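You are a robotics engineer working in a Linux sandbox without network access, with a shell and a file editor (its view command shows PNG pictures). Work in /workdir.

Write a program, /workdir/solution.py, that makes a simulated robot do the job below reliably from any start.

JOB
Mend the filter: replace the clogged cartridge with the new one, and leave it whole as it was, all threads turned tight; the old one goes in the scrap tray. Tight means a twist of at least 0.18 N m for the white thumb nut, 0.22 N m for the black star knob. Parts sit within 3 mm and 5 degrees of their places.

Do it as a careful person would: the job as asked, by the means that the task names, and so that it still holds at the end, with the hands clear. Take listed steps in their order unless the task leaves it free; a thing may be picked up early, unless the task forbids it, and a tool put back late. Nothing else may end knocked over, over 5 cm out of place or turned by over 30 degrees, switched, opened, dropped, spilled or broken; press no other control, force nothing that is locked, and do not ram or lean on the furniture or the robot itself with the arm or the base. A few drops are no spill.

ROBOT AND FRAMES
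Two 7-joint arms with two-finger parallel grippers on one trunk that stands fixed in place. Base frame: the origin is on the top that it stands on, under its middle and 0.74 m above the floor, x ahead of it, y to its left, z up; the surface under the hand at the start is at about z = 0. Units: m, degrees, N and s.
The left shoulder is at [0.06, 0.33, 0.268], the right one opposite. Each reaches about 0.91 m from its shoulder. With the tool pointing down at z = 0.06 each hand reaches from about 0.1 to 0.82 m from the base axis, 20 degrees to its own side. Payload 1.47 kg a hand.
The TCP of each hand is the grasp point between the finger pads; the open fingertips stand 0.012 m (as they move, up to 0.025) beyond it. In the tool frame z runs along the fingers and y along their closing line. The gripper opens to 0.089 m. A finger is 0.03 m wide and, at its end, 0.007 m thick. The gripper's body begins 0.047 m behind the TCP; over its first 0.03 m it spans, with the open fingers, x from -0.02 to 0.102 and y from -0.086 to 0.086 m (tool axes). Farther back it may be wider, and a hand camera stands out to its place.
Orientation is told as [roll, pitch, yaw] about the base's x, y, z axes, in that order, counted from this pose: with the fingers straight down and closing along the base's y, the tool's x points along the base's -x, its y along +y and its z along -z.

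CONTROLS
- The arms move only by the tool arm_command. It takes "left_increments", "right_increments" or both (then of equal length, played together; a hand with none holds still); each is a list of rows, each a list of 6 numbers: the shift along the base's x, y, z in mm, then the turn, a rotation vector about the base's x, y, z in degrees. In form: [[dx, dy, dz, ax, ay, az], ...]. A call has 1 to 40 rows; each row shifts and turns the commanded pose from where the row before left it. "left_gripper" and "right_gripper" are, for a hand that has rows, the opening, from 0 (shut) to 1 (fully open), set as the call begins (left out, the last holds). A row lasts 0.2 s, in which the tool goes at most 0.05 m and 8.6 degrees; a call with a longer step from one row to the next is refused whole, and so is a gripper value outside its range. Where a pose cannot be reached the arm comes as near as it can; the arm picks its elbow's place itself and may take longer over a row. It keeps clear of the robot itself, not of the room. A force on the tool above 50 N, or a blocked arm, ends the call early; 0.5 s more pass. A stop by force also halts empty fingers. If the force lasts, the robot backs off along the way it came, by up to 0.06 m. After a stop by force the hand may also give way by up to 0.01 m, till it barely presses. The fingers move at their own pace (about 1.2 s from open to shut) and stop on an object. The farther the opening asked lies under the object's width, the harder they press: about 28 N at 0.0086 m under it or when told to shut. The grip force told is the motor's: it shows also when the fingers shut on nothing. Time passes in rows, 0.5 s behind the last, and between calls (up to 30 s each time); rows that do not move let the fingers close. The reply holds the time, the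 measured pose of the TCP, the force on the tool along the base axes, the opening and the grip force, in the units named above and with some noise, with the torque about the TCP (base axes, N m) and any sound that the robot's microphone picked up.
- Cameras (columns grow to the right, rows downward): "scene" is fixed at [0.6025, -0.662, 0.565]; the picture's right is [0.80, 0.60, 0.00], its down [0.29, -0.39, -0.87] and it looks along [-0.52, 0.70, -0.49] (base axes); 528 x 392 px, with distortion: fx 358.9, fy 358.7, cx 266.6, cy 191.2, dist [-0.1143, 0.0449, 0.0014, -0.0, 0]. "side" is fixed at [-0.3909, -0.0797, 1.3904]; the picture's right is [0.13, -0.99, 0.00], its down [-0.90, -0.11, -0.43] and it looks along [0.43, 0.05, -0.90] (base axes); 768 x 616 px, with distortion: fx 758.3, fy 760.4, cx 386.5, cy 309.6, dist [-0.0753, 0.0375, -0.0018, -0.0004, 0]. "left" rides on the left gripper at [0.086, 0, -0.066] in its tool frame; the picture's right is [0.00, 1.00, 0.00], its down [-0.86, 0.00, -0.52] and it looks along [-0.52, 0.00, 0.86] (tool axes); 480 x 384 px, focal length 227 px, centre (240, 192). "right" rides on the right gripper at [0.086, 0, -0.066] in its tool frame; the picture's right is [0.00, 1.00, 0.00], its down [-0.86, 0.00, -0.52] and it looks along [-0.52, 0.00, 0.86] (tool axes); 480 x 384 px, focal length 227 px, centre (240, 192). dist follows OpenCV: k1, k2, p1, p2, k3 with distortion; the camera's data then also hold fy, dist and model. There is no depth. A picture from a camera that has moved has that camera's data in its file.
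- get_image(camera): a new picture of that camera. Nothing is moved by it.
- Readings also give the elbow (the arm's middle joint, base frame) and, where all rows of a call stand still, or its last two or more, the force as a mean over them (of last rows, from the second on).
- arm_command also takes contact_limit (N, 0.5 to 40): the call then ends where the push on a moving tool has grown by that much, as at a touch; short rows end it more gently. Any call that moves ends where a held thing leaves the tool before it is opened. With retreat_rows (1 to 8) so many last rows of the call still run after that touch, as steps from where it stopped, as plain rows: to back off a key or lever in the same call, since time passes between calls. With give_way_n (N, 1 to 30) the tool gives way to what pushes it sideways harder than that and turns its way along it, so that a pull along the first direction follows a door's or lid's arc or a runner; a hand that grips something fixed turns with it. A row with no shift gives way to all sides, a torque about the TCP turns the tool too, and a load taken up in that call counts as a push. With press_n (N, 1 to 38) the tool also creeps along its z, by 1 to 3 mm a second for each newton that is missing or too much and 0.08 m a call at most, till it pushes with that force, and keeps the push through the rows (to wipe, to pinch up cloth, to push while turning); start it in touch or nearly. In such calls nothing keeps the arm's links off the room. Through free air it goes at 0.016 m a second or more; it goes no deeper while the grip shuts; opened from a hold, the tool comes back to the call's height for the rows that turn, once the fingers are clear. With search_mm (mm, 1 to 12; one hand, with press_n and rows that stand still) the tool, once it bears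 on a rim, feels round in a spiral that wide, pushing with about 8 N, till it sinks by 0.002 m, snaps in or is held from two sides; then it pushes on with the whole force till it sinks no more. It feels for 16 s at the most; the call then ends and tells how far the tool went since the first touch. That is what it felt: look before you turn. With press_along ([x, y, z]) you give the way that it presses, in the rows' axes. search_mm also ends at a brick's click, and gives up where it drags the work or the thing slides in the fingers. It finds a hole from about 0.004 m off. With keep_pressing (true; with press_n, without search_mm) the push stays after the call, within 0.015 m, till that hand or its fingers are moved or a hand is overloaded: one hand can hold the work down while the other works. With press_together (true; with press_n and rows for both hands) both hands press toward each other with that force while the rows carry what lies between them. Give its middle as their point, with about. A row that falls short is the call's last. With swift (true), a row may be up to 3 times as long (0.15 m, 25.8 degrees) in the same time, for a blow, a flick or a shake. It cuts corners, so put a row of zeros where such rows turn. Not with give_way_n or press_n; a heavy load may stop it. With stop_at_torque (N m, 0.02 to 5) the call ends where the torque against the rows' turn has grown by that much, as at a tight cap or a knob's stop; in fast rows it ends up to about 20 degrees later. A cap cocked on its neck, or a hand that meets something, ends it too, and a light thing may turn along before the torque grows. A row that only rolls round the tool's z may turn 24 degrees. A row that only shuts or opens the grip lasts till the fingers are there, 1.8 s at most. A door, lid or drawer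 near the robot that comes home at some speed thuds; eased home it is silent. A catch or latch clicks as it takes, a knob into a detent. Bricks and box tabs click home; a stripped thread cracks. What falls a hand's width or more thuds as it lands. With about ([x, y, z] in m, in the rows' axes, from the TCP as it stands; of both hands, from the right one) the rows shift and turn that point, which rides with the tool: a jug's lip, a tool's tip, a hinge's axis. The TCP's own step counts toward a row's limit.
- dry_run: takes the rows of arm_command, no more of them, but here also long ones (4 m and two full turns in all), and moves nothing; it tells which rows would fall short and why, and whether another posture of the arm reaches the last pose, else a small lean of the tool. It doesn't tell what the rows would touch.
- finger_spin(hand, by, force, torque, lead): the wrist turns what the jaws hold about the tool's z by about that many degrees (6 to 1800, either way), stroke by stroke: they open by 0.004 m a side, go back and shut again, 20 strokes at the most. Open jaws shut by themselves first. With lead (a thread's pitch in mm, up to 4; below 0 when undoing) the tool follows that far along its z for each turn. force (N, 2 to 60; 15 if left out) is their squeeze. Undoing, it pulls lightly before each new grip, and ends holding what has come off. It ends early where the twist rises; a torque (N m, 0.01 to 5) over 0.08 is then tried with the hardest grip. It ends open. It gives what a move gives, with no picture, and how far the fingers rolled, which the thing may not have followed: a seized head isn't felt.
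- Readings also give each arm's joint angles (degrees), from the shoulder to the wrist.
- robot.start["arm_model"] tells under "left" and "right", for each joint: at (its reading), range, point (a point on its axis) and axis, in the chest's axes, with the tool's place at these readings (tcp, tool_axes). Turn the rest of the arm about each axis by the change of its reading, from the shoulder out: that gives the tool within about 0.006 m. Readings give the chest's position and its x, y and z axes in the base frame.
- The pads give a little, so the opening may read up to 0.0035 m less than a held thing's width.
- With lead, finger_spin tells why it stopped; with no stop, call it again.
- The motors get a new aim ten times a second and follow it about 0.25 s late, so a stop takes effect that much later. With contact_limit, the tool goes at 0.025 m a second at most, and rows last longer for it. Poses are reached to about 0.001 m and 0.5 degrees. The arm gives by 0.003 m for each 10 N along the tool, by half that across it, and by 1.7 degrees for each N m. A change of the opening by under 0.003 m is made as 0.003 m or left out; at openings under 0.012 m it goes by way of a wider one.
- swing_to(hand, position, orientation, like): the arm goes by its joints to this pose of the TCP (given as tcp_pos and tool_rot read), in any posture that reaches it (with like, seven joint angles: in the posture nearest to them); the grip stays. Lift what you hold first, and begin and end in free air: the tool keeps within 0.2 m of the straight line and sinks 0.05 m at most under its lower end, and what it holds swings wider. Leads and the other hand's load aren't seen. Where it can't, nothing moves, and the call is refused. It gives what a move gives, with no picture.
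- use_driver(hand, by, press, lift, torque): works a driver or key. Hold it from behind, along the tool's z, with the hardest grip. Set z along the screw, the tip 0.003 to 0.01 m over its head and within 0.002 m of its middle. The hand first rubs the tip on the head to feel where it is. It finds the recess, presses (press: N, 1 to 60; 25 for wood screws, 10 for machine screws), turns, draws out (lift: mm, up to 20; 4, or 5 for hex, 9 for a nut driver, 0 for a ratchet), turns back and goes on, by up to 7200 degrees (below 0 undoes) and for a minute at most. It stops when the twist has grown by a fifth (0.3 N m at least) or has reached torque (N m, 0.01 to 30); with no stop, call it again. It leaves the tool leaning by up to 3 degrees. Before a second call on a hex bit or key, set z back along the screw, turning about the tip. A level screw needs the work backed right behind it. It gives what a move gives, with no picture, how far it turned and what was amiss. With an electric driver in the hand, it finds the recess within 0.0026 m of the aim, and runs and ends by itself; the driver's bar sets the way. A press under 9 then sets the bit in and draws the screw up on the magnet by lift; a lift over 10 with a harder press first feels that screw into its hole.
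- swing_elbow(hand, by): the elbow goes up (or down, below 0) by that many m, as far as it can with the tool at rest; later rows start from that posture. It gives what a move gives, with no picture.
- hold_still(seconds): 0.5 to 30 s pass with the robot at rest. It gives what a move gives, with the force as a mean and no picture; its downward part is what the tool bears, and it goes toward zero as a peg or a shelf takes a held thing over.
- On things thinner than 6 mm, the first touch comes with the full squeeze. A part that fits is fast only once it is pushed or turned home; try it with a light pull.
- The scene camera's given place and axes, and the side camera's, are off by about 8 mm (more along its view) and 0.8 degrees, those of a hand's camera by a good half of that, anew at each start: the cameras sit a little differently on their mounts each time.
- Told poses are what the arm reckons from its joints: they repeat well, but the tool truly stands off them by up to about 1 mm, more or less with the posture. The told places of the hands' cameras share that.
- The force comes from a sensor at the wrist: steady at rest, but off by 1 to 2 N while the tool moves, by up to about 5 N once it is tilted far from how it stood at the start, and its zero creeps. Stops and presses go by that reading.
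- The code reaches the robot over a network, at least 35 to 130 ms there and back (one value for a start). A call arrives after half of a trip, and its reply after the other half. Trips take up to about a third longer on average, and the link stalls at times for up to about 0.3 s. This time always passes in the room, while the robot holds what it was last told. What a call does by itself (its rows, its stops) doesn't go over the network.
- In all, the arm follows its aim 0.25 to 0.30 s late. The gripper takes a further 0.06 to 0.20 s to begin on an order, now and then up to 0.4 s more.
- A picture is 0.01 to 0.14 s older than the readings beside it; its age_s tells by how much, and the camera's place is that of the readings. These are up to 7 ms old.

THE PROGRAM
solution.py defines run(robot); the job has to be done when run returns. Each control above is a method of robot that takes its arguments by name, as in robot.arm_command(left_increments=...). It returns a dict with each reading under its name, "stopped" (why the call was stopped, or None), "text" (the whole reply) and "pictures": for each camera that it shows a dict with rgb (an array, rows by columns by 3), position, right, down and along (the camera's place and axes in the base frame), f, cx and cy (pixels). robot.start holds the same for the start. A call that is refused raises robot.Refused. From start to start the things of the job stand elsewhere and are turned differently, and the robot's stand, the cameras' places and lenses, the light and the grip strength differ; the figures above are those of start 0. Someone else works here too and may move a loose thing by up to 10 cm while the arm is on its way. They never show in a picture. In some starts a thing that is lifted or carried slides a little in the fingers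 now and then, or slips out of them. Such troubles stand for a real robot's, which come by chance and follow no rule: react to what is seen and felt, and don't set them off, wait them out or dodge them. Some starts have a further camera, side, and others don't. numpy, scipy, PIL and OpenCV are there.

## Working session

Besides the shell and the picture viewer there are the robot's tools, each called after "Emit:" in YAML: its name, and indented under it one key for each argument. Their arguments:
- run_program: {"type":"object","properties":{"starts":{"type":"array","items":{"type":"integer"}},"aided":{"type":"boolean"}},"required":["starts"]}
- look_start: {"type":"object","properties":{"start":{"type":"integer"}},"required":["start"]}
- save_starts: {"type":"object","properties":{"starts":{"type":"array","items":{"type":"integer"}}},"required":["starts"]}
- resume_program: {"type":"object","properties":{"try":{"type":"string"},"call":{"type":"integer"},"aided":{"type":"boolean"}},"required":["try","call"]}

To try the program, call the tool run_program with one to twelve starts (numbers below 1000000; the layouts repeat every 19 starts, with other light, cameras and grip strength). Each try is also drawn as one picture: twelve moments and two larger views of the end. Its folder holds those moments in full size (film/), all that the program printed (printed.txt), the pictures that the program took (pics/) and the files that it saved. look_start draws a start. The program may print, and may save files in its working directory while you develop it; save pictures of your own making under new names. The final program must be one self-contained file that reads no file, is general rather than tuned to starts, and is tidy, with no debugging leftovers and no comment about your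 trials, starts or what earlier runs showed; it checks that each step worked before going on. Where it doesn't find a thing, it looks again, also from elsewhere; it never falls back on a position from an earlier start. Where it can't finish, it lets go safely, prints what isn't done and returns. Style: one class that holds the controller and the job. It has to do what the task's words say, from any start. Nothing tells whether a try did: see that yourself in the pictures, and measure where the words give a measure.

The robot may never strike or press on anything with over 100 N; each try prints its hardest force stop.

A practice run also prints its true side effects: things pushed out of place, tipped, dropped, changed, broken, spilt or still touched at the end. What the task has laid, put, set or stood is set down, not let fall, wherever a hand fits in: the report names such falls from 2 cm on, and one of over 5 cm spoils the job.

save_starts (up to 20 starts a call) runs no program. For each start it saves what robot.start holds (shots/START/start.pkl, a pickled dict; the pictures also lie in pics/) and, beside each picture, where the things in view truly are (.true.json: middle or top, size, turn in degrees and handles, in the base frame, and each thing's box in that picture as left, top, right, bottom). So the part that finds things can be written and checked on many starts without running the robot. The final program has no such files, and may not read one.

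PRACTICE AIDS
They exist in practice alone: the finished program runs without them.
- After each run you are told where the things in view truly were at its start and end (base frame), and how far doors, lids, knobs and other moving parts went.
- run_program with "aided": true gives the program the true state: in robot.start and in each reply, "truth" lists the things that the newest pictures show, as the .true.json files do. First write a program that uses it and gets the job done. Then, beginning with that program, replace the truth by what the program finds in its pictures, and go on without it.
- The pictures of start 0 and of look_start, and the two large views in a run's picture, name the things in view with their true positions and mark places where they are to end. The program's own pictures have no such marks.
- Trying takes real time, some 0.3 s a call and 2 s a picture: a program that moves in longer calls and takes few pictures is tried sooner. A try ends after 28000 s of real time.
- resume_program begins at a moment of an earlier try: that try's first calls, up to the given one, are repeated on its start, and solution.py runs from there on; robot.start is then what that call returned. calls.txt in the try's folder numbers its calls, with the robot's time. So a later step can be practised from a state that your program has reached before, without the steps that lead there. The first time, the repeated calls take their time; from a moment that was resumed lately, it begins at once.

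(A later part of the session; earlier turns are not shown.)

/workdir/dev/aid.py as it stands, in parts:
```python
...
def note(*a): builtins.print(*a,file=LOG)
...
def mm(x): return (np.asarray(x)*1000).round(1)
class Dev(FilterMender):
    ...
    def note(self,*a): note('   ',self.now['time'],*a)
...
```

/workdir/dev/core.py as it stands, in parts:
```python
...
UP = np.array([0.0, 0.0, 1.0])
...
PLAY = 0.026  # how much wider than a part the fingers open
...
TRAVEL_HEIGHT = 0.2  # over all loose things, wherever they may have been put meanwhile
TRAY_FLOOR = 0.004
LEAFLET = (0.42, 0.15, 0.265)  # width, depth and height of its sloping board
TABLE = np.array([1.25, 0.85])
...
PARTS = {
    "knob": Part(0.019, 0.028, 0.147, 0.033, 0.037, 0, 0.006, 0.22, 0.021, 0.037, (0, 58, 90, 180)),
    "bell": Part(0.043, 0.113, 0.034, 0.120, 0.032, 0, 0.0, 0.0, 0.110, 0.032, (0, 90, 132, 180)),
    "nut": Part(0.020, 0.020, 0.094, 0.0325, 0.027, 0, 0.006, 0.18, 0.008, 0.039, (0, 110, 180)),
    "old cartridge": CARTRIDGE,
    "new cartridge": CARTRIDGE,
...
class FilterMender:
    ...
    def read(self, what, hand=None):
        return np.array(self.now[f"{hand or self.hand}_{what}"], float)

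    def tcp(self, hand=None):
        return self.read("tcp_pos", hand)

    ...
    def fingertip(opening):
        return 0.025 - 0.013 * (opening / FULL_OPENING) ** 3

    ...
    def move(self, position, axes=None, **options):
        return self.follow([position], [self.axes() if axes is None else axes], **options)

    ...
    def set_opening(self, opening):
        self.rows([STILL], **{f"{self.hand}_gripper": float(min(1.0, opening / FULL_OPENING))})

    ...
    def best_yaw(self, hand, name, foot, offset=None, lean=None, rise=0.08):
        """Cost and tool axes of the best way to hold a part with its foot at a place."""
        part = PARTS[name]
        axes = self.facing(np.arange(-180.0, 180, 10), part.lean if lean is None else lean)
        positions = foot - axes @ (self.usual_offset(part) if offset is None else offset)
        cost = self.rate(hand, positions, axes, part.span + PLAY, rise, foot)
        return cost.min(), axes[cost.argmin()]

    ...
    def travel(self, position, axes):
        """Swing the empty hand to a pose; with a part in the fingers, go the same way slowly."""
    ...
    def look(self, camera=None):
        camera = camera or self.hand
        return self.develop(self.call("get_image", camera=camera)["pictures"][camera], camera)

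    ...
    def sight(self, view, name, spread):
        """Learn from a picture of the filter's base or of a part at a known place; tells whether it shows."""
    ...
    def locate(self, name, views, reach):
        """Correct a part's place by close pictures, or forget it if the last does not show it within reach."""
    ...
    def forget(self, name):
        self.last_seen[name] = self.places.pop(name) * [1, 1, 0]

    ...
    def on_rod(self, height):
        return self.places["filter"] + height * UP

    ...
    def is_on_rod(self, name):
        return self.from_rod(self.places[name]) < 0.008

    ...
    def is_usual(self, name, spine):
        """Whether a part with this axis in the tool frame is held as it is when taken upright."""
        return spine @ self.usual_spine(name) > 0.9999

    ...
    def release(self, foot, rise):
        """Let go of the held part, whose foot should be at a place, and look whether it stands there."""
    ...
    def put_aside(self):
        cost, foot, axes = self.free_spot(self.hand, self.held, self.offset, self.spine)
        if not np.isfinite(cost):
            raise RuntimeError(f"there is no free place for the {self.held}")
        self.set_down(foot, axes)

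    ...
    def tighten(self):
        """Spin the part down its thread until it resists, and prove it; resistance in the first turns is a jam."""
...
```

```bash
cd /workdir && sed -n 850,1260p dev/core.py
```

```text
        raise RuntimeError("the filter and the tray are not both to be seen")

    def locate(self, name, views, reach):
        """Correct a part's place by close pictures, or forget it if the last does not show it within reach."""
        foot, spine = self.places[name], self.spines[name]
        spread = (0.0005, 0.0005, reach / 3) if self.is_on_rod(name) else (reach / 3, reach / 3, 0)
        _, quality, found, spine = self.fit(views[-1:], name, foot, spine, spread)
        if quality < FAIR_FIT or np.linalg.norm(found - foot) > reach:
            self.forget(name)
            raise RuntimeError(f"the {name} is not where it should be")
        if len(views) > 1:
            _, _, found, spine = self.fit(views, name, found, spine, spread)
        self.places[name], self.spines[name] = found, spine

    def forget(self, name):
        self.last_seen[name] = self.places.pop(name) * [1, 1, 0]

    def examine(self, name, spot):
        """Look closely at a spot and try every way in which a part could rest there: quality, foot, spine."""
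        part = PARTS[name]
        self.use_nearer_hand(spot, 0.22)
        views = self.look_at(spot, 0.22, (0, 25, 25))
        spot = self.spots(self.without_fixtures(views), name, spot, 0.04)[0][0]
        fits = []
        for tilt in np.radians(part.tilts):
            for bearing in np.radians(np.arange(0, 360, 30 if 0 < tilt < np.pi else 360)):
                spine = np.array([np.sin(tilt) * np.cos(bearing), np.sin(tilt) * np.sin(bearing), np.cos(tilt)])
                guess = self.resting(name, spot - spine * min(part.handle, part.height - 0.01), spine)
                fits.append(self.fit(views, name, *guess, (0.006, 0.006, 0.002), 5))
        fits.sort(key=lambda fit: -fit[0])
        flat, propped = (max((self.fit(views, name, foot, spine, (0.003, 0.003, rise), 14, tipping)
                              for _, _, foot, spine in fits[:5]), key=lambda fit: fit[0])
                         for rise, tipping in ((0.002, 0.0), (0.005, 0.2)))
        if propped[0] > 1.2 * flat[0] and propped[3] @ flat[3] < 0.995:
            return propped[1] - 0.06, *propped[2:]  # a pose that is so free fits clutter more easily
        return flat[1:]

    def find_on_rod(self, name):
        """Look closely at the filter and try a part at every height of the rod; tells whether it is there."""
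        seat, views = PARTS[name].seat, self.look_at(self.on_rod(0.12), 0.22, (0, 10))
        _, quality, foot, _ = max((self.fit(views, name, self.on_rod(height), spread=(0.001, 0.001, 0.003))
                                   for height in np.arange(seat, ROD_TIP + 0.005, 0.006)), key=lambda fit: fit[0])
        if quality > GOOD_FIT and self.from_rod(foot) < 0.007 and foot[2] > seat - 0.006:
            self.places[name], self.spines[name] = self.on_rod(max(foot[2], seat)), UP
        return name in self.places

    def find_tray_again(self):
        last = self.places["tray"]
        self.use_nearer_hand(last, 0.4)
        spot, sure = self.spots(self.look_at(last, 0.4, (-20, -20)), "tray", last, 0.25)[0]
        if sure > 0.6:
            self.places["tray"] = spot * [1, 1, 0]

    def search(self, name):
        """Find a part again: on the rod, near where it was last, or anywhere on the table."""
        part, last = PARTS[name], self.last_seen[name]
        tried, best, needed = [], (0, None, None), 0.4
        for count, point in enumerate(np.array([last, last, *SWEEP])):
            if count == (self.from_rod(last) > 0.08) and self.find_on_rod(name):
                return
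            distance = 0.5 if count else 0.35
            self.use_nearer_hand(point, distance)
            views = self.without_fixtures(self.look_at(point, distance, (-10, -10)))
            for spot, sure in self.spots(views, name, point, distance):
                if sure > needed and best[0] < SURE_FIT and all(np.linalg.norm(spot - old) > 0.025 for old in tried):
                    tried.append(spot)
                    quality, foot, spine = self.examine(name, spot)
                    middle = foot + spine * part.height / 2
                    quality -= 0.03 * sum(np.linalg.norm((middle - pose[1])[:2]) < 0.06 for pose in self.failures)
                    if quality > best[0] and self.from_rod(middle) > 0.05 + part.radius / 2:
                        best, needed = (quality, foot, spine), max(0.4, 0.8 * sure * (quality > GOOD_FIT))
            if best[0] > max(SURE_FIT - 0.03 * count, FAIR_FIT):
                self.places[name], self.spines[name] = best[1:]
                return
        raise LookupError(f"the {name} is nowhere to be seen")

    # ---------------------------------------------------------------- handling

    def on_rod(self, height):
        return self.places["filter"] + height * UP

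    def from_rod(self, point):
        return np.linalg.norm((point - self.places["filter"])[:2])

    def is_on_rod(self, name):
        return self.from_rod(self.places[name]) < 0.008

    def on_filter(self):
        """The parts on the rod, from the lowest to the highest."""
        names = [name for name in PARTS if name in self.places and self.is_on_rod(name)]
        return sorted(names, key=lambda name: PARTS[name].seat + PARTS[name].height)

    def is_upright(self, name):
        return self.spines[name][2] > 0.999

    def usual_spine(self, name):
        return self.facing(0.0, PARTS[name].lean)[2]

    def is_usual(self, name, spine):
        """Whether a part with this axis in the tool frame is held as it is when taken upright."""
        return spine @ self.usual_spine(name) > 0.9999

    def rise(self, foot):
        """The lift that takes a part clear of the table, or of the rod if it is on it."""
        return ROD_TIP + 0.028 - foot[2] if self.from_rod(foot) < 0.008 else 0.06

    def better_hand(self, name, goal, loyalty=3):
        """The hand that can more easily take a part and bring it to its goal."""
        part = PARTS[name]

        def cost(hand):
            taking, bringing = self.best_grasp(hand, name, self.places[name], self.spines[name]).cost, 0
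            if not np.isfinite(taking):
                return 1000 + loyalty * (hand != self.hand)
            if self.is_upright(name) and goal == "table":
                bringing = self.free_spot(hand, name, self.usual_offset(part), self.usual_spine(name))[0]
            elif self.is_upright(name):
                foot = self.on_rod(part.seat) if goal == "filter" else self.places["tray"] + TRAY_FLOOR * UP
                bringing = self.best_yaw(hand, name, foot, rise=self.rise(foot))[0]
            return taking + min(50, bringing) + loyalty * (hand != self.hand)
        return min(HANDS, key=cost)

    def reach_down(self, name, position, axes):
        self.move(position, axes, contact_limit=6)
        if np.linalg.norm(self.tcp() - position) > 0.004:
            self.failures.append((self.hand, position, axes))
            self.forget(name)
            raise RuntimeError(f"something keeps the fingers from the {name}")
        self.settle(position, axes)

    def grip(self, name, width):
        self.set_opening(0)
        if abs(self.read("opening") - width) > (0.005 if self.is_upright(name) else 0.014):
            self.failures.append((self.hand, self.tcp(), self.axes()))
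            self.forget(name)
            raise RuntimeError(f"the {name} is not between the fingers")

    def hold(self, name, position, axes):
        """Note that the part is in the fingers, which were at the given pose when they shut."""
        self.offset, self.spine = (self.places[name] - position) @ axes, self.spines[name] @ axes
        self.held, self.narrowest = name, min(self.read("opening"), PARTS[name].width, PARTS[name].height) - 0.011
        self.put_down.discard(name)
        self.forget(name)

    def take_off(self, name):
        """Unscrew a part if it is threaded, and lift it off the rod."""
        part, rise = PARTS[name], self.rise(self.places[name])
        cost, position, axes, *_ = self.best_grasp(self.hand, name, self.places[name], UP)
        if not np.isfinite(cost):
            raise RuntimeError(f"the {name} cannot be reached on the filter")
        self.set_opening(part.width + PLAY)
        self.travel([*position[:2], 0.23], axes)
        seated = abs(self.places[name][2] - part.seat) < 1e-6
        if seated:
            self.sight(self.look(), name, 0.002)
        position = self.places[name] - axes @ self.usual_offset(part)
        self.reach_down(name, position, axes)
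        self.grip(name, part.width)
        if part.catch:
            if seated:
                across = axes[:2, 1] / 0.0004
                self.calibrate(np.r_[np.zeros(6), across, across @ self.tcp()[:2]])
            for _ in range(6):
                stopped = self.call("finger_spin", hand=self.hand, by=-1800, lead=-1.0, force=25)["stopped"]
                if "come off" in (stopped or ""):
                    break
            else:
                raise RuntimeError(f"the {name} does not come off its thread")
            self.grip(name, part.width)
        self.hold(name, self.places[name] - axes @ self.usual_offset(part), axes)
        stopped = (self.move(self.tcp() + 0.012 * UP, contact_limit=12)
                   or self.move([*self.tcp()[:2], position[2] + rise], contact_limit=12))
        if stopped:
            raise RuntimeError(f"the {name} does not lift off: {stopped}")
        if part.catch:
            self.straighten()

    def straighten(self):
        """Turn the wrist back after strokes on a thread, and bring the elbow up again."""
        joints = self.read("joint angles")
        roll = -joints[6] * self.forward(self.hand, joints)[3][0, 6]
        self.rows([[0, 0, 0, *(roll / 24).tolist()]] * 24)
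        self.call("swing_elbow", hand=self.hand, by=0.2)

    def pick_up(self, name):
        """Come down on a loose part in steps, looking each time whether it is still there."""
        cost, position, axes, handle, width = self.best_grasp(self.hand, name, self.places[name], self.spines[name])
        if not np.isfinite(cost):
            if self.setbacks % 3 == 2:
                self.failures.append((self.hand, position, axes))
                self.forget(name)
            raise RuntimeError(f"the {name} cannot be reached")
        self.set_opening(max(width, PARTS[name].span) + PLAY)
        fallen = not self.is_upright(name)
        back = 0.035 * fallen * axes[:, 2]  # a fallen part may overhang the grasp
        self.travel(position - back + 0.08 * UP, axes)
        views = []
        for reach, height in ((0.018, 0.04), (0.012 if fallen else 0.006, 0.0)):
            before = self.places[name] + self.spines[name] * handle
            views.append(self.look())
            self.locate(name, views, reach)
            position = position + (self.places[name] + self.spines[name] * handle - before) * [1, 1, 0]
            self.reach_down(name, position - back + height * UP, axes)
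        if fallen:
            self.reach_down(name, position, axes)
        self.grip(name, width)
        self.hold(name, position, axes)
        if self.move(self.tcp() + 0.05 * UP):
            raise RuntimeError(f"the {name} does not lift")

    def release(self, foot, rise):
        """Let go of the held part, whose foot should be at a place, and look whether it stands there."""
        name, upright, self.held = self.held, self.is_usual(self.held, self.spine), None
        self.set_opening(max(self.read("opening"), PARTS[name].span) + PLAY)
        self.places[name], self.spines[name] = foot, UP
        self.put_down.add(name)
        if not upright:
            self.move(self.tcp() - 0.035 * self.axes()[:, 2])
        self.move(self.tcp() + rise * UP)
        if not upright:
            self.forget(name)
        elif not (PARTS[name].catch and self.is_on_rod(name)):
            view = self.look()
            self.locate(name, [view], 0.009)
            error = self.places[name] - foot
            if (error[2] if self.is_on_rod(name) else np.linalg.norm(error)) < 0.003:
                self.places[name] = foot
                self.sight(view, name, 0.002)
            elif self.is_on_rod(name):
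                self.forget(name)

    def set_down(self, foot, axes):
        position = foot - axes @ self.offset
        self.travel(position + 0.045 * UP, axes)
        self.move(position - 0.008 * UP, axes, contact_limit=4)
        if self.tcp()[2] > position[2] + 0.012 + 0.004 * self.setbacks:
            self.failures.append((self.hand, position, axes))
            raise RuntimeError(f"something is under the {self.held}")
        self.release(foot, 0.08)

    def put_aside(self):
        cost, foot, axes = self.free_spot(self.hand, self.held, self.offset, self.spine)
        if not np.isfinite(cost):
            raise RuntimeError(f"there is no free place for the {self.held}")
        self.set_down(foot, axes)

    def scrap(self):
        """Stand the held part in the tray, after a look whether the tray is still there."""
        foot = self.places["tray"] + TRAY_FLOOR * UP
        cost, axes = self.best_yaw(self.hand, self.held, foot)
        if not np.isfinite(cost):
            raise RuntimeError("the tray cannot be reached")
        self.travel(foot - axes @ self.offset + 0.08 * UP, axes)
        spot, sure = self.spots([self.look()], "tray", foot, 0.16)[0]
        if sure < 0.5 or np.linalg.norm((spot - foot)[:2]) > 0.04:
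            raise RuntimeError("the tray is not where it should be")
        self.set_down(foot, axes)

    def mount(self):
        """Lower the held part over the rod onto its seat, and turn it tight if it is threaded."""
        name = self.held
        part = PARTS[name]
        rise = ROD_TIP + 0.028 - part.seat
        cost, axes = self.best_yaw(self.hand, name, self.on_rod(part.seat), rise=rise)
        if not np.isfinite(cost):
            raise RuntimeError("the filter cannot be reached")
        self.travel(self.on_rod(part.seat + rise) - axes @ self.offset, axes)
        self.settle(self.on_rod(ROD_TIP + 0.012) - axes @ self.offset, axes)
        position = self.on_rod(part.seat + part.catch) - axes @ self.offset
        for step in range(6):
            if step % 2:
                self.rows([STILL] * 3, press_n=8, search_mm=4)
                position[:2] = self.tcp()[:2]
            else:
                self.move(position - 0.003 * UP, contact_limit=4)
            if self.tcp()[2] < position[2] + min(0.0018 + 0.0012 * step, 0.0052):  # the part may have slid a little
                break
        if self.tcp()[2] > position[2] + (0.0052 if part.catch else 0.02):  # a loose part is judged by eye after this
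            raise RuntimeError(f"the {name} does not go on")
        if part.catch:
            self.tighten()
        self.release(self.on_rod(part.seat), 0.235 - self.tcp()[2])

    def tighten(self):
        """Spin the part down its thread until it resists, and prove it; resistance in the first turns is a jam."""
        name, self.held = self.held, None
        for count in range(5):
            stopped = self.call("finger_spin", hand=self.hand, by=1800, lead=1.0, force=20,
                                torque=1.8 * PARTS[name].torque)["stopped"]
            if stopped:
                break
        if count == 0 or not self.bears(1.4 * PARTS[name].torque):
            raise RuntimeError(f"the {name} does not turn tight: {stopped}")
        self.held = name

    def bears(self, torque):
        """Grip and turn on, degree by degree, until the twist stays over a torque; single readings jitter."""
        self.straighten()
        zero, twists = self.read("moment")[2], []
        self.set_opening(0)
        for _ in range(45):
            if self.rows([[0, 0, 0, 0, 0, -1.0]]):
                break
            twists.append(self.read("moment")[2] - zero)
            if len(twists) >= 12 and np.mean(twists[-12:]) > torque:
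                return True
        return False

    def back_off(self):
        """After a setback: open an empty hand, and lift it or its load straight up and clear."""
        near_rod = self.from_rod(self.tcp()) < 0.05
        if not self.held and self.read("opening") < 0.05:
            self.set_opening(0.065)
        lowest = self.tcp() + self.axes() @ (self.offset if self.held else 0.025 * UP)
        rise = (ROD_TIP + 0.03 if near_rod else 0.07) - lowest[2]
        if rise > 0.005 and self.move(self.tcp() + rise * UP, contact_limit=15) and self.held and near_rod:
            self.held = None
            self.set_opening(0.075)
            self.move([*self.tcp()[:2], 0.235], contact_limit=15)

    # ---------------------------------------------------------------- the job

    def has_arrived(self, name, goal):
        part, foot = PARTS[name], self.places[name]
        if goal == "table":
            clear = self.from_rod(foot) > 0.1 and self.gap_to_things(foot, foot) > part.radius + 0.02
            return clear and self.is_upright(name)
        if goal == "tray":
            there = np.linalg.norm((foot - self.places["tray"])[:2]) < 0.04
        else:
            there = self.is_on_rod(name) and foot[2] < part.seat + 0.004
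        return there and name in self.put_down

    def bring(self, name, goal):
        """Get a part onto the table, into the tray or onto the filter, from wherever it turns out to be."""
        self.setbacks, self.failures, trouble = 0, [], None
        for _ in range(ATTEMPTS):
            try:
                if trouble:
                    self.back_off()
                    trouble = None
                if self.held:
                    self.put_aside()
                if goal == "tray" and self.setbacks:
                    self.find_tray_again()
                if name not in self.places:
                    self.search(name)
                if self.has_arrived(name, goal):
                    return
                self.use(self.better_hand(name, goal))
                if not self.evidence[self.hand] and not self.get_bearings():
                    raise RuntimeError("the filter is not to be seen")
                if self.is_on_rod(name):
                    redo = goal == "filter"  # it sits badly there, and has to be taken afresh from the table
                    self.take_off(name)
                else:
                    self.pick_up(name)
                    redo = not self.is_usual(name, self.spine)
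                if goal == "table" or redo:
                    self.put_aside()
                elif goal == "tray":
                    self.scrap()
                else:
                    self.mount()
            except RuntimeError as error:
                self.setbacks, trouble = self.setbacks + 1, error
        raise LookupError(f"the {name} could not be brought to the {goal}: {trouble or 'it does not stay there'}")

    def work(self):
        steps = [("knob", "table"), ("bell", "table"), ("nut", "table"), ("old cartridge", "tray"),
                 ("new cartridge", "filter"), ("nut", "filter"), ("bell", "filter"), ("knob", "filter")]
        try:
            self.survey()
            while steps:
                self.bring(*steps[0])
                steps.pop(0)
        except (RuntimeError, LookupError) as error:
            print(f"Stopped: {error}. Not done: " + ", ".join(f"{name} to the {goal}" for name, goal in steps))
        self.leave()

    def leave(self):
        """Put down what is still held and take the hand away."""
        try:
            if "filter" in self.places:
                self.back_off()
            if self.held:
                self.put_aside()
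            self.rest()
        except RuntimeError as error:
            print(f"The arm is not back at rest: {error}")


def run(robot):
    FilterMender(robot).work()
```

```bash
cd /workdir && cat dev/slide.py dev/aid.py mks.sh nt.sh; ls runs/052_start8; sed -n 1,5p runs/052_start8/calls.txt; grep -n "SEARCHED\|TROUBLE" runs/052_start8/notes.txt | cut -c1-420
```

```text
_grip=Dev.grip; RNG=np.random.default_rng(SEED); DONE={}
def grip(self,name,width):
    if not self.is_on_rod(name) and self.is_upright(name) and DONE.get(name,0)<TIMES:
        DONE[name]=DONE.get(name,0)+1
        if DONE[name]==1 and len(DONE)==1: RNG.random(int(abs(self.tcp()[0])*1e4)%97)
        top={'nut':.006,'knob':.009,'bell':.014,'new cartridge':.012}.get(name,.008)
        dz=RNG.uniform(-.003,top); dx=RNG.uniform(-.003,.003); tilt=RNG.uniform(-7,7)*(RNG.random()<.7)
        A=self.axes(); x=A[:,0]*[1,1,0]; x/=np.linalg.norm(x)
        self.note('INJECT',name,round(dz*1000,1),round(dx*1000,1),round(tilt,1))
        self.move(self.tcp()+dz*UP+dx*x,Rotation.from_rotvec(A[:,1]*tilt,degrees=True).as_matrix()@A)
    _grip(self,name,width)
Dev.grip=grip
import json,traceback,builtins
LOG=open('notes.txt','w',buffering=1)
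def note(*a): builtins.print(*a,file=LOG)
def print(*a): note(*a); builtins.print(*a)
np.set_printoptions(precision=4,suppress=True,linewidth=200)
NAMES={'knob':'black star knob','bell':'clear filter bell','nut':'white thumb nut','old cartridge':'clogged cartridge','new cartridge':'cartridge','tray':'scrap tray','leaflet':'leaflet'}
def mm(x): return (np.asarray(x)*1000).round(1)
class Dev(FilterMender):
    truth={}; shots=0; handled=set()
    def grip(self,name,width): self.handled.add(NAMES[name]); super().grip(name,width)
    def release(self,*a): self.handled.add(NAMES[self.held]); super().release(*a)
    def note(self,*a): note('   ',self.now['time'],*a)
    def call(self,control,**k):
        held=self.held
        try: r=super().call(control,**k)
        except RuntimeError as e:
            self.note('CALL FAILED',control,e,self.tcp(),self.now.get('heard')); raise
        if control=='get_image':
            for t in r.get('truth') or []:
                o=self.truth.get(t['name'])
                if o and 'centre' in t and t['name'] not in self.handled and np.linalg.norm(np.subtract(t['centre'],o['centre']))>.004: self.note('MOVED',t['name'],o['centre'],t['centre'],t['tilt'],'tcp',self.tcp())
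                if t['name']!=NAMES.get(self.held): self.handled.discard(t['name'])
                self.truth[t['name']]=t
            p=r['pictures'][k['camera']]; self.shots+=1
            with open('log.jsonl','a') as f: f.write(json.dumps(dict(cam=k['camera'],position=list(map(float,p['position'])),held=self.held,truth=r.get('truth'),mount={h:e.tolist() for h,e in self.mount_error.items()},now={a:b for a,b in self.now.items() if a.startswith(('left','right','time'))}))+'\n')
        else:
            if r['stopped'] and not any(s in r['stopped'] for s in('as much as','come off','rose to')): self.note(control,'STOPPED',r['stopped'],self.tcp())
            with open('moves.txt','a') as f: f.write(' '.join(map(str,[self.now['time'],HANDS.index(self.hand),*self.read('joint angles')]))+'\n')
            if r.get('heard'): self.note('HEARD',r['heard'])
            if control=='swing_to':
                d=np.abs(self.read('joint angles')-k['like']).max(); e=np.linalg.norm(self.tcp()-k['position'])
                if d>25 or e>0.002: self.note('swing off',np.array(k['like']).round(),self.read('joint angles'),e)
            if control=='swing_elbow': self.note('elbow',self.read('joint angles'),r['stopped'])
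            if control=='finger_spin' and r['stopped']: self.note('spin',r['stopped'][:22],self.tcp()[2])
        return r
    def off(self,name):
        t=self.truth.get(NAMES[name])
        if not t or name not in self.places: return t and (t['centre'],t['tilt'])
        return 'err',mm(self.places[name]+self.spines[name]*PARTS[name].height/2-t['centre']),'tilt',round(np.degrees(np.arccos(self.spines[name][2].clip(-1,1)))),t['tilt']
    def fit(self,*a,**k):
        r=super().fit(*a,**k); self.qs=getattr(self,'qs',[])[-3:]+[round(float(r[1]),2)]; return r
    def locate(self,name,views,reach):
        self.qs=[]
        try: super().locate(name,views,reach)
        finally: self.note('locate',name,self.qs,*(self.off(name) or ()))
    def sight(self,view,name,spread):
        r=super().sight(view,name,spread)
        if spread<.005: self.note('sight',name,r,self.qs[-1],mm(self.places['filter']),mm(self.mount_error[self.hand]))
        return r
    def search(self,name):
        super().search(name); self.note('FOUND',name,self.places[name],self.spines[name],*(self.off(name) or ()))
    def examine(self,name,spot):
        r=super().examine(name,spot); self.note('examine',name,spot,round(r[0],2),r[1],r[2].round(2),'tilt',round(np.degrees(np.arccos(r[2][2].clip(-1,1)))),[self.truth.get(NAMES[name],{}).get(k) for k in('centre','tilt')]); return r
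    def find_on_rod(self,name):
        r=super().find_on_rod(name); self.note('examine rod',name,r,self.qs,*(self.off(name) or ())); return r
    def best_pose(self,f,*a):
        r=super().best_pose(f,*a); t=self.truth.get('leaflet'); self.note('leaflet',r,t and 'leaf' in f.__name__ and (t['centre'],t['yaw'])); return r
    def routes(self,*a):
        for self.nroute,r in enumerate(super().routes(*a)): yield r
    def plan(self,*a):
        r=super().plan(*a)
        P=self.forward(self.hand,r)[0]; L=np.linalg.norm(np.diff(P,axis=0),axis=1).sum()
        if self.nroute>60 or self.held and L>np.linalg.norm(P[0]-P[-1])+.3: self.note('LONG PLAN',self.held,self.nroute,round(L,2),self.tcp(),a[0])
        return r
    def creep(self,route):
        if not self.held: self.note('CREEP')
        return super().creep(route)
    def spots(self,views,name,around,reach):
        r=super().spots(views,name,around,reach)
        if reach>.15: self.note('spots',name,[(mm(p).round().tolist(),round(float(s),2)) for p,s in r[:2]],self.truth.get(NAMES.get(name,'clear filter bell'),{}).get('centre'))
        return r
    def in_hand(self,tag):
        if not self.truth: return
        v=self.look(); t=self.truth.get(NAMES[self.held]); p=PARTS[self.held]
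        if t:
            o=np.array(t['centre'])-self.tcp()-self.axes()@(self.offset+self.spine*p.height/2); d=o@self.facing(self.read('tool_rot')[2])
            self.note('SLID' if np.abs(d).max()>.003 or (t['tilt']>2 and self.is_usual(self.held,self.spine)) else 'in hand',tag,self.held,mm(d),t['tilt'])
    def travel(self,position,axes):
        if self.held: self.in_hand('before')
        super().travel(position,axes)
        if self.held: self.in_hand('after'); self.note('joints',self.read('joint angles'))
    def bears(self,t):
        self.tw=[]; z=self.read('moment')[2]; j=self.read('joint angles')[6]; p=self.tcp(); o=self.read('opening'); r=super().bears(t); self.note('PROOF',round(t,2),r,len(self.tw)-2,'j7',j,o,mm(self.tcp()-p),self.read('contact_force'),'mean',round(np.mean(self.tw[-12:])-z,2),'zero',z,'grip',self.read('grasp_force')); return r
    tw=[]
    def rows(self,rows,**k):
        r=super().rows(rows,**k); self.tw=self.tw[-60:]+[self.read('moment')[2]]
        if 'search_mm' in k: self.note('SEARCHED',self.held,r,self.tcp())
        return r
def wrap(n):
    base=getattr(Dev,n)
    def f(self,*a):
        note(self.now['time'],n,self.hand,self.held,a[:1] if n!='bring' else a)
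        try: return base(self,*a)
        except (RuntimeError,LookupError) as e:
            note('TROUBLE',n,e); raise
    setattr(Dev,n,f)
for n in ('take_off','pick_up','set_down','mount','scrap','search','get_bearings','back_off','survey'): wrap(n)
def run(robot):
    d=Dev(robot)
    try: d.work(); note('END',d.now['time'],d.shots,[(t['name'],t.get('centre'),t.get('tilt')) for t in d.truth.values() if 'tilt' in t])
    except Exception: print('CRASH',traceback.format_exc()[-900:])
#!/bin/bash
cd /workdir; (cat dev/core.py dev/aid.py; echo "$1"; cat dev/slide.py) > solution.py; python3 -c "import ast;ast.parse(open('solution.py').read())"
#!/bin/bash
for d in "$@"; do echo "== $d"; grep -v "sight\|spots\|in hand\|joints\|leaflet (\|elbow\|spin \|back_off\|^END\|^[0-9.]* \(survey\|get_bear\|take_off\|set_down\|pick_up\|mount\|scrap\|search\)\|locate.* err .* tilt 0 0$" $d/notes.txt | cut -c1-${W:-190}; done
calls.txt
film
film.png
log.jsonl
moves.txt
notes.txt
pics
printed.txt
solution.py
1 0.1 s get_image
2 0.3 s get_image
3 1.8 s get_image
4 2.0 s get_image
5 3.8 s swing_to
66:    641.2 SEARCHED new cartridge None [0.2192 0.0216 0.0895]
79:    686.6 SEARCHED nut stopped in row 3 (left hand): it sank and bears again, or is held from two sides; the commanded pose is now the measured one [0.2206 0.0194 0.1355]
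94:    913.5 SEARCHED bell stopped in row 3 (left hand): it sank and bears again, or is held from two sides; the commanded pose is now the measured one [0.223 0.015 0.171]
96:    919.9 SEARCHED bell stopped in row 3 (left hand): it sank and bears again, or is held from two sides; the commanded pose is now the measured one [0.2226 0.0152 0.171 ]
98:    926.3 SEARCHED bell stopped in row 3 (left hand): it sank and bears again, or is held from two sides; the commanded pose is now the measured one [0.2225 0.0153 0.171 ]
111:    965.9 SEARCHED knob stopped in row 3 (left hand): it sank and bears again, or is held from two sides; the commanded pose is now the measured one [0.2215 0.0183 0.189 ]
115:TROUBLE mount the knob does not turn tight: the twist at the wrist rose to the torque asked for
141:TROUBLE mount the knob does not turn tight: the grip shut on nothing
166:TROUBLE mount the knob does not turn tight: the twist at the wrist rose to the torque asked for
189:    1757.6 SEARCHED knob stopped in row 3 (left hand): it sank and bears again, or is held from two sides; the commanded pose is now the measured one [0.22   0.0192 0.1889]
```

```bash
cd /workdir && awk '$1>880 && $1<1000' runs/052_start8/moves.txt | cut -c1-260 | head -70
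```

```text
880.2 0 21.4 1.1 3.2 127.5 -0.2 51.3 4.5
881.1 0 21.2 1.2 3.1 127.3 0.3 51.7 4.6
884.1 0 21.3 5.1 3.2 130.2 -0.5 44.7 4.8
884.9 0 21.3 5.0 3.2 130.3 -0.5 44.7 4.8
885.7 0 21.3 4.8 3.2 130.6 -0.5 44.6 4.8
886.5 0 21.1 5.3 3.2 129.7 0.0 45.4 4.3
887.4 0 21.2 0.9 3.3 135.4 -0.4 37.4 4.8
889.1 0 21.2 0.9 3.3 135.4 -0.4 37.4 4.8
890.4 0 21.0 -4.2 3.4 131.9 0.1 46.0 4.4
891.8 0 21.0 -5.9 3.4 130.0 0.2 49.5 4.3
896.6 0 42.6 -26.4 16.2 126.0 7.0 79.6 -4.4
897.5 0 42.5 -26.3 16.1 126.0 7.0 79.5 -4.4
898.4 0 42.6 -26.4 16.3 127.9 7.1 77.7 -4.5
899.3 0 42.6 -26.4 16.3 127.9 7.1 77.7 -4.5
900.1 0 42.5 -26.4 16.1 127.9 7.5 77.7 -4.3
901.1 0 42.7 -26.4 16.7 130.4 7.3 75.0 -4.4
901.9 0 42.5 -26.2 16.4 130.4 7.7 74.9 -4.4
902.7 0 42.6 -26.1 16.8 130.2 7.2 75.4 -4.3
906.3 0 42.7 -24.1 18.2 139.3 7.8 64.2 -4.2
913.5 0 42.5 -20.0 19.6 146.0 8.3 52.2 -4.1
914.5 0 42.5 -20.0 19.6 146.0 8.3 52.2 -4.1
919.9 0 42.5 -20.7 19.6 146.7 8.7 51.4 -4.1
920.9 0 42.5 -20.7 19.6 146.8 8.7 51.4 -4.2
926.3 0 42.5 -21.0 19.7 147.1 8.8 51.0 -4.0
927.7 0 42.5 -21.0 19.7 147.2 8.8 50.9 -4.0
929.2 0 42.5 -26.2 18.1 140.1 8.8 62.7 -4.6
931.3 0 42.5 -26.0 18.1 140.1 8.8 62.7 -4.6
932.8 0 29.9 -26.2 -0.5 146.8 0.0 59.3 -0.7
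933.9 0 29.6 -16.6 -0.1 154.9 0.1 41.7 -0.8
936.4 0 29.4 -9.9 0.1 157.2 0.1 32.8 -0.3
937.2 0 29.4 -9.9 0.0 156.9 0.1 33.0 -0.8
938.1 0 29.4 -9.7 0.0 157.0 0.1 32.6 -0.9
938.9 0 29.3 -9.6 0.6 156.9 -1.0 32.8 0.6
941.5 0 29.1 -1.7 0.2 157.9 0.1 23.9 -0.9
942.3 0 29.1 -1.7 0.2 157.9 0.1 23.8 -0.4
943.1 0 29.2 -1.3 0.3 157.7 0.1 23.6 -0.7
943.9 0 29.1 -1.6 0.2 157.8 0.1 23.8 -0.8
944.8 0 29.1 -1.5 0.2 156.5 0.4 26.1 -1.2
946.2 0 29.1 -1.5 0.2 156.5 0.4 26.1 -1.2
947.4 0 28.9 -11.0 0.4 155.0 0.5 37.2 -1.1
950.2 0 28.5 -24.6 0.7 145.2 0.6 60.6 -1.3
953.2 0 45.0 -23.8 16.0 140.5 7.3 62.6 -3.4
954.2 0 45.0 -23.8 16.0 140.6 7.3 62.6 -3.4
955.0 0 45.1 -23.9 15.9 140.5 7.3 62.7 -3.9
956.1 0 45.1 -22.8 16.6 142.3 7.1 59.8 -3.2
956.9 0 45.0 -22.5 16.3 142.2 7.3 59.7 -3.7
957.8 0 45.1 -22.8 16.4 142.3 7.4 60.0 -3.6
959.5 0 44.9 -21.4 16.7 144.0 7.4 56.7 -3.7
965.9 0 44.8 -21.6 16.7 144.3 7.7 56.4 -4.0
966.9 0 44.8 -21.6 16.7 144.2 7.8 56.4 -4.0
```

```bash
cd /workdir && sed -n 84,200p runs/052_start8/notes.txt | grep -v "elbow\|joints" | cut -c1-220
```

```text
    875.2 locate bell [0.4] err [ 1.6 -0.4 -0.5] tilt 0 0
    881.1 locate bell [0.4, 0.41] err [ 1.7  0.  -0.5] tilt 0 0
    886.5 INJECT bell 7.9 1.8 6.5
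890.4 mount left bell ()
    890.4 SLID before bell [-10.8   0.4  10. ] 0
    900.1 SLID after bell [-11.5  -0.2  10.1] 5
    913.5 arm_command STOPPED stopped in row 3 (left hand): it sank and bears again, or is held from two sides; the commanded pose is now the measured one [0.223 0.015 0.171]
    913.5 SEARCHED bell stopped in row 3 (left hand): it sank and bears again, or is held from two sides; the commanded pose is now the measured one [0.223 0.015 0.171]
    919.9 arm_command STOPPED stopped in row 3 (left hand): it sank and bears again, or is held from two sides; the commanded pose is now the measured one [0.2226 0.0152 0.171 ]
    919.9 SEARCHED bell stopped in row 3 (left hand): it sank and bears again, or is held from two sides; the commanded pose is now the measured one [0.2226 0.0152 0.171 ]
    926.3 arm_command STOPPED stopped in row 3 (left hand): it sank and bears again, or is held from two sides; the commanded pose is now the measured one [0.2225 0.0153 0.171 ]
    926.3 SEARCHED bell stopped in row 3 (left hand): it sank and bears again, or is held from two sides; the commanded pose is now the measured one [0.2225 0.0153 0.171 ]
    929.2 locate bell [0.38] err [-1.7  5.4 -4.3] tilt 0 5
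    929.2 sight bell True 0.39 [220.4  18.8   0. ] [-2.   1.   1.2 -2.4 -4.6  2.3]
929.2 pick_up left None ('knob',)
    933.9 locate knob [0.51] err [ 1.2 -0.7  0. ] tilt 0 0
    938.9 locate knob [0.55, 0.55] err [ 1.8 -0.7  0. ] tilt 0 0
    943.9 INJECT knob 2.8 2.4 -1.1
947.4 mount left knob ()
    947.4 SLID before knob [-3.1  0.2  2.9] 0
    955.0 SLID after knob [-2.7 -0.8  3.2] 1
    965.9 arm_command STOPPED stopped in row 3 (left hand): it sank and bears again, or is held from two sides; the commanded pose is now the measured one [0.2215 0.0183 0.189 ]
    965.9 SEARCHED knob stopped in row 3 (left hand): it sank and bears again, or is held from two sides; the commanded pose is now the measured one [0.2215 0.0183 0.189 ]
    1055.5 spin the twist at the wrist 0.1933
    1100.2 PROOF 0.31 False 45 j7 20.6 0.0564 [ 0.6 -0.3  0.6] [ 0.3 -0.4  0.7] mean 0.0 zero -0.01 grip 28.2
TROUBLE mount the knob does not turn tight: the twist at the wrist rose to the torque asked for
1100.2 back_off left None ()
1103.1 search left None ('knob',)
    1108.7 examine rod knob True [0.61, 0.61, 0.61, 0.61] err [ 0.4 -1.2 -0.3] tilt 0 0
    1108.7 FOUND knob [0.2204 0.0188 0.1527] [0. 0. 1.] err [ 0.4 -1.2 -0.3] tilt 0 0
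1108.7 take_off left None ('knob',)
    1127.3 spin it has come off its th 0.192
1137.1 set_down left knob (array([0.3704, 0.1438, 0.    ]),)
    1137.1 in hand before knob [-0.2 -0.  -0.3] 2
    1143.2 in hand after knob [-1.3  0.2 -1.1] 2
    1149.0 locate knob [0.51] err [ 1.2 -0.6  0. ] tilt 0 0
    1149.0 sight knob True 0.51 [220.5  18.9   0. ] [-2.1  1.   1.2 -2.4 -4.6  2.4]
1149.0 pick_up left None ('knob',)
    1151.4 locate knob [0.5] err [ 1.2 -0.4  0. ] tilt 0 0
    1156.6 locate knob [0.54, 0.55] err [ 1.4 -0.1  0. ] tilt 0 0
1164.7 mount left knob ()
    1164.7 in hand before knob [-0.7 -0.4  0.4] 0
    1172.0 in hand after knob [-1.1  0.   0. ] 1
    1422.3 finger_spin STOPPED the grip shut on nothing [0.2197 0.0188 0.2072]
    1422.3 spin the grip shut on nothi 0.2072
    1466.7 PROOF 0.31 False 45 j7 7.9 0.0 [-0.3 -0.3  0.1] [ 0.6 -0.4  0.1] mean 0.0 zero -0.01 grip 23.0
TROUBLE mount the knob does not turn tight: the grip shut on nothing
1466.7 back_off left None ()
1469.4 search left None ('knob',)
    1474.7 examine rod knob True [0.61, 0.61, 0.61, 0.61] err [ 0.5 -2.1 -0.8] tilt 0 4
    1474.7 FOUND knob [0.2205 0.0189 0.1532] [0. 0. 1.] err [ 0.5 -2.1 -0.8] tilt 0 4
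1474.7 take_off left None ('knob',)
    1494.9 spin it has come off its th 0.1929
1504.7 set_down left knob (array([0.3455, 0.1689, 0.    ]),)
    1504.7 SLID before knob [-0.9 -0.7  0. ] 4
    1511.5 SLID after knob [-1.6 -0.3 -0.1] 4
    1517.6 locate knob [0.54] err [ 0.5 -1.1  0. ] tilt 0 0
    1517.6 sight knob True 0.54 [220.5  18.9   0. ] [-2.1  1.   1.2 -2.4 -4.6  2.4]
1517.6 pick_up left None ('knob',)
    1519.7 locate knob [0.54] err [ 0.4 -1.3  0. ] tilt 0 0
    1522.1 locate knob [0.53, 0.55] err [ 0.9 -1.1  0. ] tilt 0 0
1529.7 mount left knob ()
    1529.7 in hand before knob [-0.9  0.   0.5] 0
    1537.4 in hand after knob [-1.2 -0.4  0.6] 0
    1630.7 spin the twist at the wrist 0.1939
    1675.7 PROOF 0.31 False 45 j7 -11.3 0.0559 [-0.1 -0.1  0.5] [ 0.4 -0.4  0.4] mean -0.01 zero -0.01 grip 28.6
TROUBLE mount the knob does not turn tight: the twist at the wrist rose to the torque asked for
1675.7 back_off left None ()
1678.3 search left None ('knob',)
    1684.1 examine rod knob True [0.6, 0.6, 0.6, 0.6] err [ 1.5 -1.1 -0.3] tilt 0 4
    1684.1 FOUND knob [0.2205 0.0189 0.1537] [0. 0. 1.] err [ 1.5 -1.1 -0.3] tilt 0 4
1684.1 take_off left None ('knob',)
    1704.0 spin it has come off its th 0.1934
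1713.7 set_down left knob (array([0.3455, 0.1689, 0.    ]),)
    1713.7 in hand before knob [-0.7 -0.4  0. ] 1
    1720.5 in hand after knob [-1.3  0.4  1.3] 0
    1726.2 locate knob [0.51] err [ 1.7 -0.1  0. ] tilt 0 0
    1726.2 sight knob True 0.51 [220.5  18.9   0. ] [-2.1  1.   1.3 -2.4 -4.6  2.4]
1726.2 pick_up left None ('knob',)
    1728.5 locate knob [0.51] err [ 1.4 -0.1  0. ] tilt 0 0
    1733.4 locate knob [0.53, 0.54] err [1.6 0.2 0. ] tilt 0 0
1740.0 mount left knob ()
    1740.0 in hand before knob [-0.9 -0.2 -0.5] 0
    1747.7 in hand after knob [-0.9  0.   2.3] 0
    1757.6 arm_command STOPPED stopped in row 3 (left hand): it sank and bears again, or is held from two sides; the commanded pose is now the measured one [0.22   0.0192 0.1889]
    1757.6 SEARCHED knob stopped in row 3 (left hand): it sank and bears again, or is held from two sides; the commanded pose is now the measured one [0.22   0.0192 0.1889]
    1910.9 spin the twist at the wrist 0.1966
    1928.5 PROOF 0.31 True 12 j7 -23.6 0.0552 [ 0.3 -0.1  0. ] [-0.2 -0.1  0.5] mean 0.3 zero -0.02 grip 27.9
1930.8 back_off left None ()
END 1934.1 75 [('cartridge', [0.22, 0.021, 0.064], 0), ('clear filter bell', [0.222, 0.016, 0.097], 5), ('white thumb nut', [0.22, 0.02, 0.104], 0), ('black star knob', [0.22, 0.019, 0.2], 0), ('clogged cartridge', [0.24
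```

View /workdir/runs/052_start8/film.png

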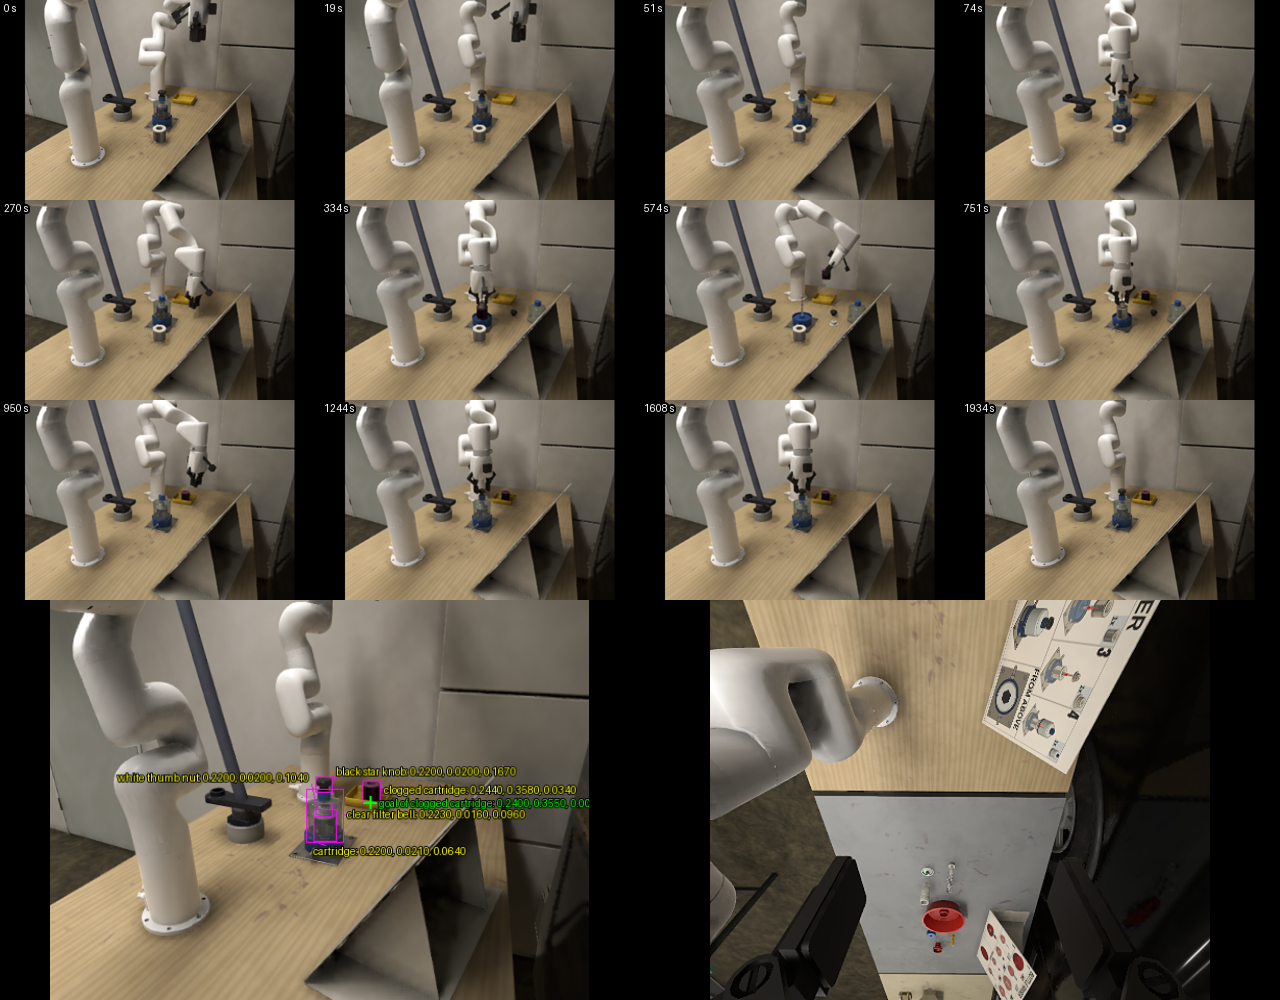

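```bash
cd /workdir && cp dev/core.py dev/core_h.py && python3 - <<'EOF'
s=open('dev/core.py').read()
def rep(a,b):
    global s
    assert s.count(a)==1,(s.count(a),a)
    s=s.replace(a,b)
rep('''        foot, spine = self.places[name], self.spines[name]
        spread = (0.0005, 0.0005, reach / 3) if self.is_on_rod(name) else (reach / 3, reach / 3, 0)
''','''        foot, spine, spread = self.places[name], self.spines[name], (reach / 3, reach / 3, 0)
''')
a=s.index('    def release(self, foot, rise):'); b=s.index('    def put_aside(self):')
s=s[:a]+'''    def release(self, foot, rise):
        """Let go of the held part and lift the hand; only a part that was held as usual is known to stand."""
        name, upright, self.held = self.held, self.is_usual(self.held, self.spine), None
        self.set_opening(max(self.read("opening"), PARTS[name].span) + PLAY)
        self.places[name], self.spines[name] = foot, UP
        if not upright:
            self.forget(name)
            self.move(self.tcp() - 0.035 * self.axes()[:, 2])
        self.move(self.tcp() + rise * UP)

    def set_down(self, foot, axes):
        """Lower the held part until it touches, let go, and look whether it stands there."""
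        name, position = self.held, foot - axes @ self.offset
        self.travel(position + 0.045 * UP, axes)
        self.move(position - 0.008 * UP, axes, contact_limit=4)
        if self.tcp()[2] > position[2] + 0.012 + 0.004 * self.setbacks:
            self.failures.append((self.hand, position, axes))
            raise RuntimeError(f"something is under the {name}")
        self.put_down.add(name)
        self.release(foot, 0.08)
        if name in self.places:
            view = self.look()
            self.locate(name, [view], 0.009)
            if np.linalg.norm(self.places[name] - foot) < 0.003:
                self.places[name] = foot
                self.sight(view, name, 0.002)

'''+s[b:]
rep('''        if self.tcp()[2] > position[2] + (0.0052 if part.catch else 0.02):  # a loose part is judged by eye after this
            raise RuntimeError(f"the {name} does not go on")
        if part.catch:
            self.tighten()
        self.release(self.on_rod(part.seat), 0.235 - self.tcp()[2])
''','''        if self.tcp()[2] > position[2] + (0.0052 if part.catch else 0.02):
            raise RuntimeError(f"the {name} does not go on")
        if part.catch:
            self.tighten()
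        self.release(self.on_rod(part.seat), ABOVE_FILTER - self.tcp()[2])
        view = self.look()
        if abs(self.feel_height(name) - part.seat) > 0.003:
            self.forget(name)
            raise RuntimeError(f"the {name} is not on its seat")
        self.put_down.add(name)
        if not part.catch:
            self.sight(view, name, 0.002)

    def feel_height(self, name):
        """Height of the foot of a mounted part, felt on its top with a fingertip on either side of the rod."""
        part, foot = PARTS[name], self.places[name]
        offset = (part.height + self.fingertip(part.width / 2)) * UP
        _, axes = self.best_yaw(self.hand, name, foot, offset, 0)
        self.set_opening(part.width / 2)
        self.travel(self.on_rod(ABOVE_FILTER), axes)
        self.move(foot + offset + 0.012 * UP, axes, contact_limit=3)
        self.move(foot + offset - 0.005 * UP, axes, contact_limit=3)
        height = self.tcp()[2] - offset[2]
        self.move(self.on_rod(ABOVE_FILTER), axes)
        return height
''')
rep('''            self.move([*self.tcp()[:2], 0.235], contact_limit=15)''','''            self.move([*self.tcp()[:2], ABOVE_FILTER], contact_limit=15)''')
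rep('''TRAY_FLOOR = 0.004
''','''ABOVE_FILTER = 0.235
TRAY_FLOOR = 0.004
''')
rep('''            there = self.is_on_rod(name) and foot[2] < part.seat + 0.004
''','''            there = self.is_on_rod(name)
''')
open('dev/core.py','w').write(s)
s=open('dev/aid.py').read()
rep('''    tw=[]
''','''    tw=[]
    def feel_height(self,name):
        r=super().feel_height(name); self.note('FELT',name,mm(r-PARTS[name].seat),self.hand); return r
''')
open('dev/aid.py','w').write(s)
EOF
grep -n "0\.23\b" dev/core.py; ./mks.sh "SEED=1;TIMES=1"
```

```text
1001:        self.travel([*position[:2], 0.23], axes)
```

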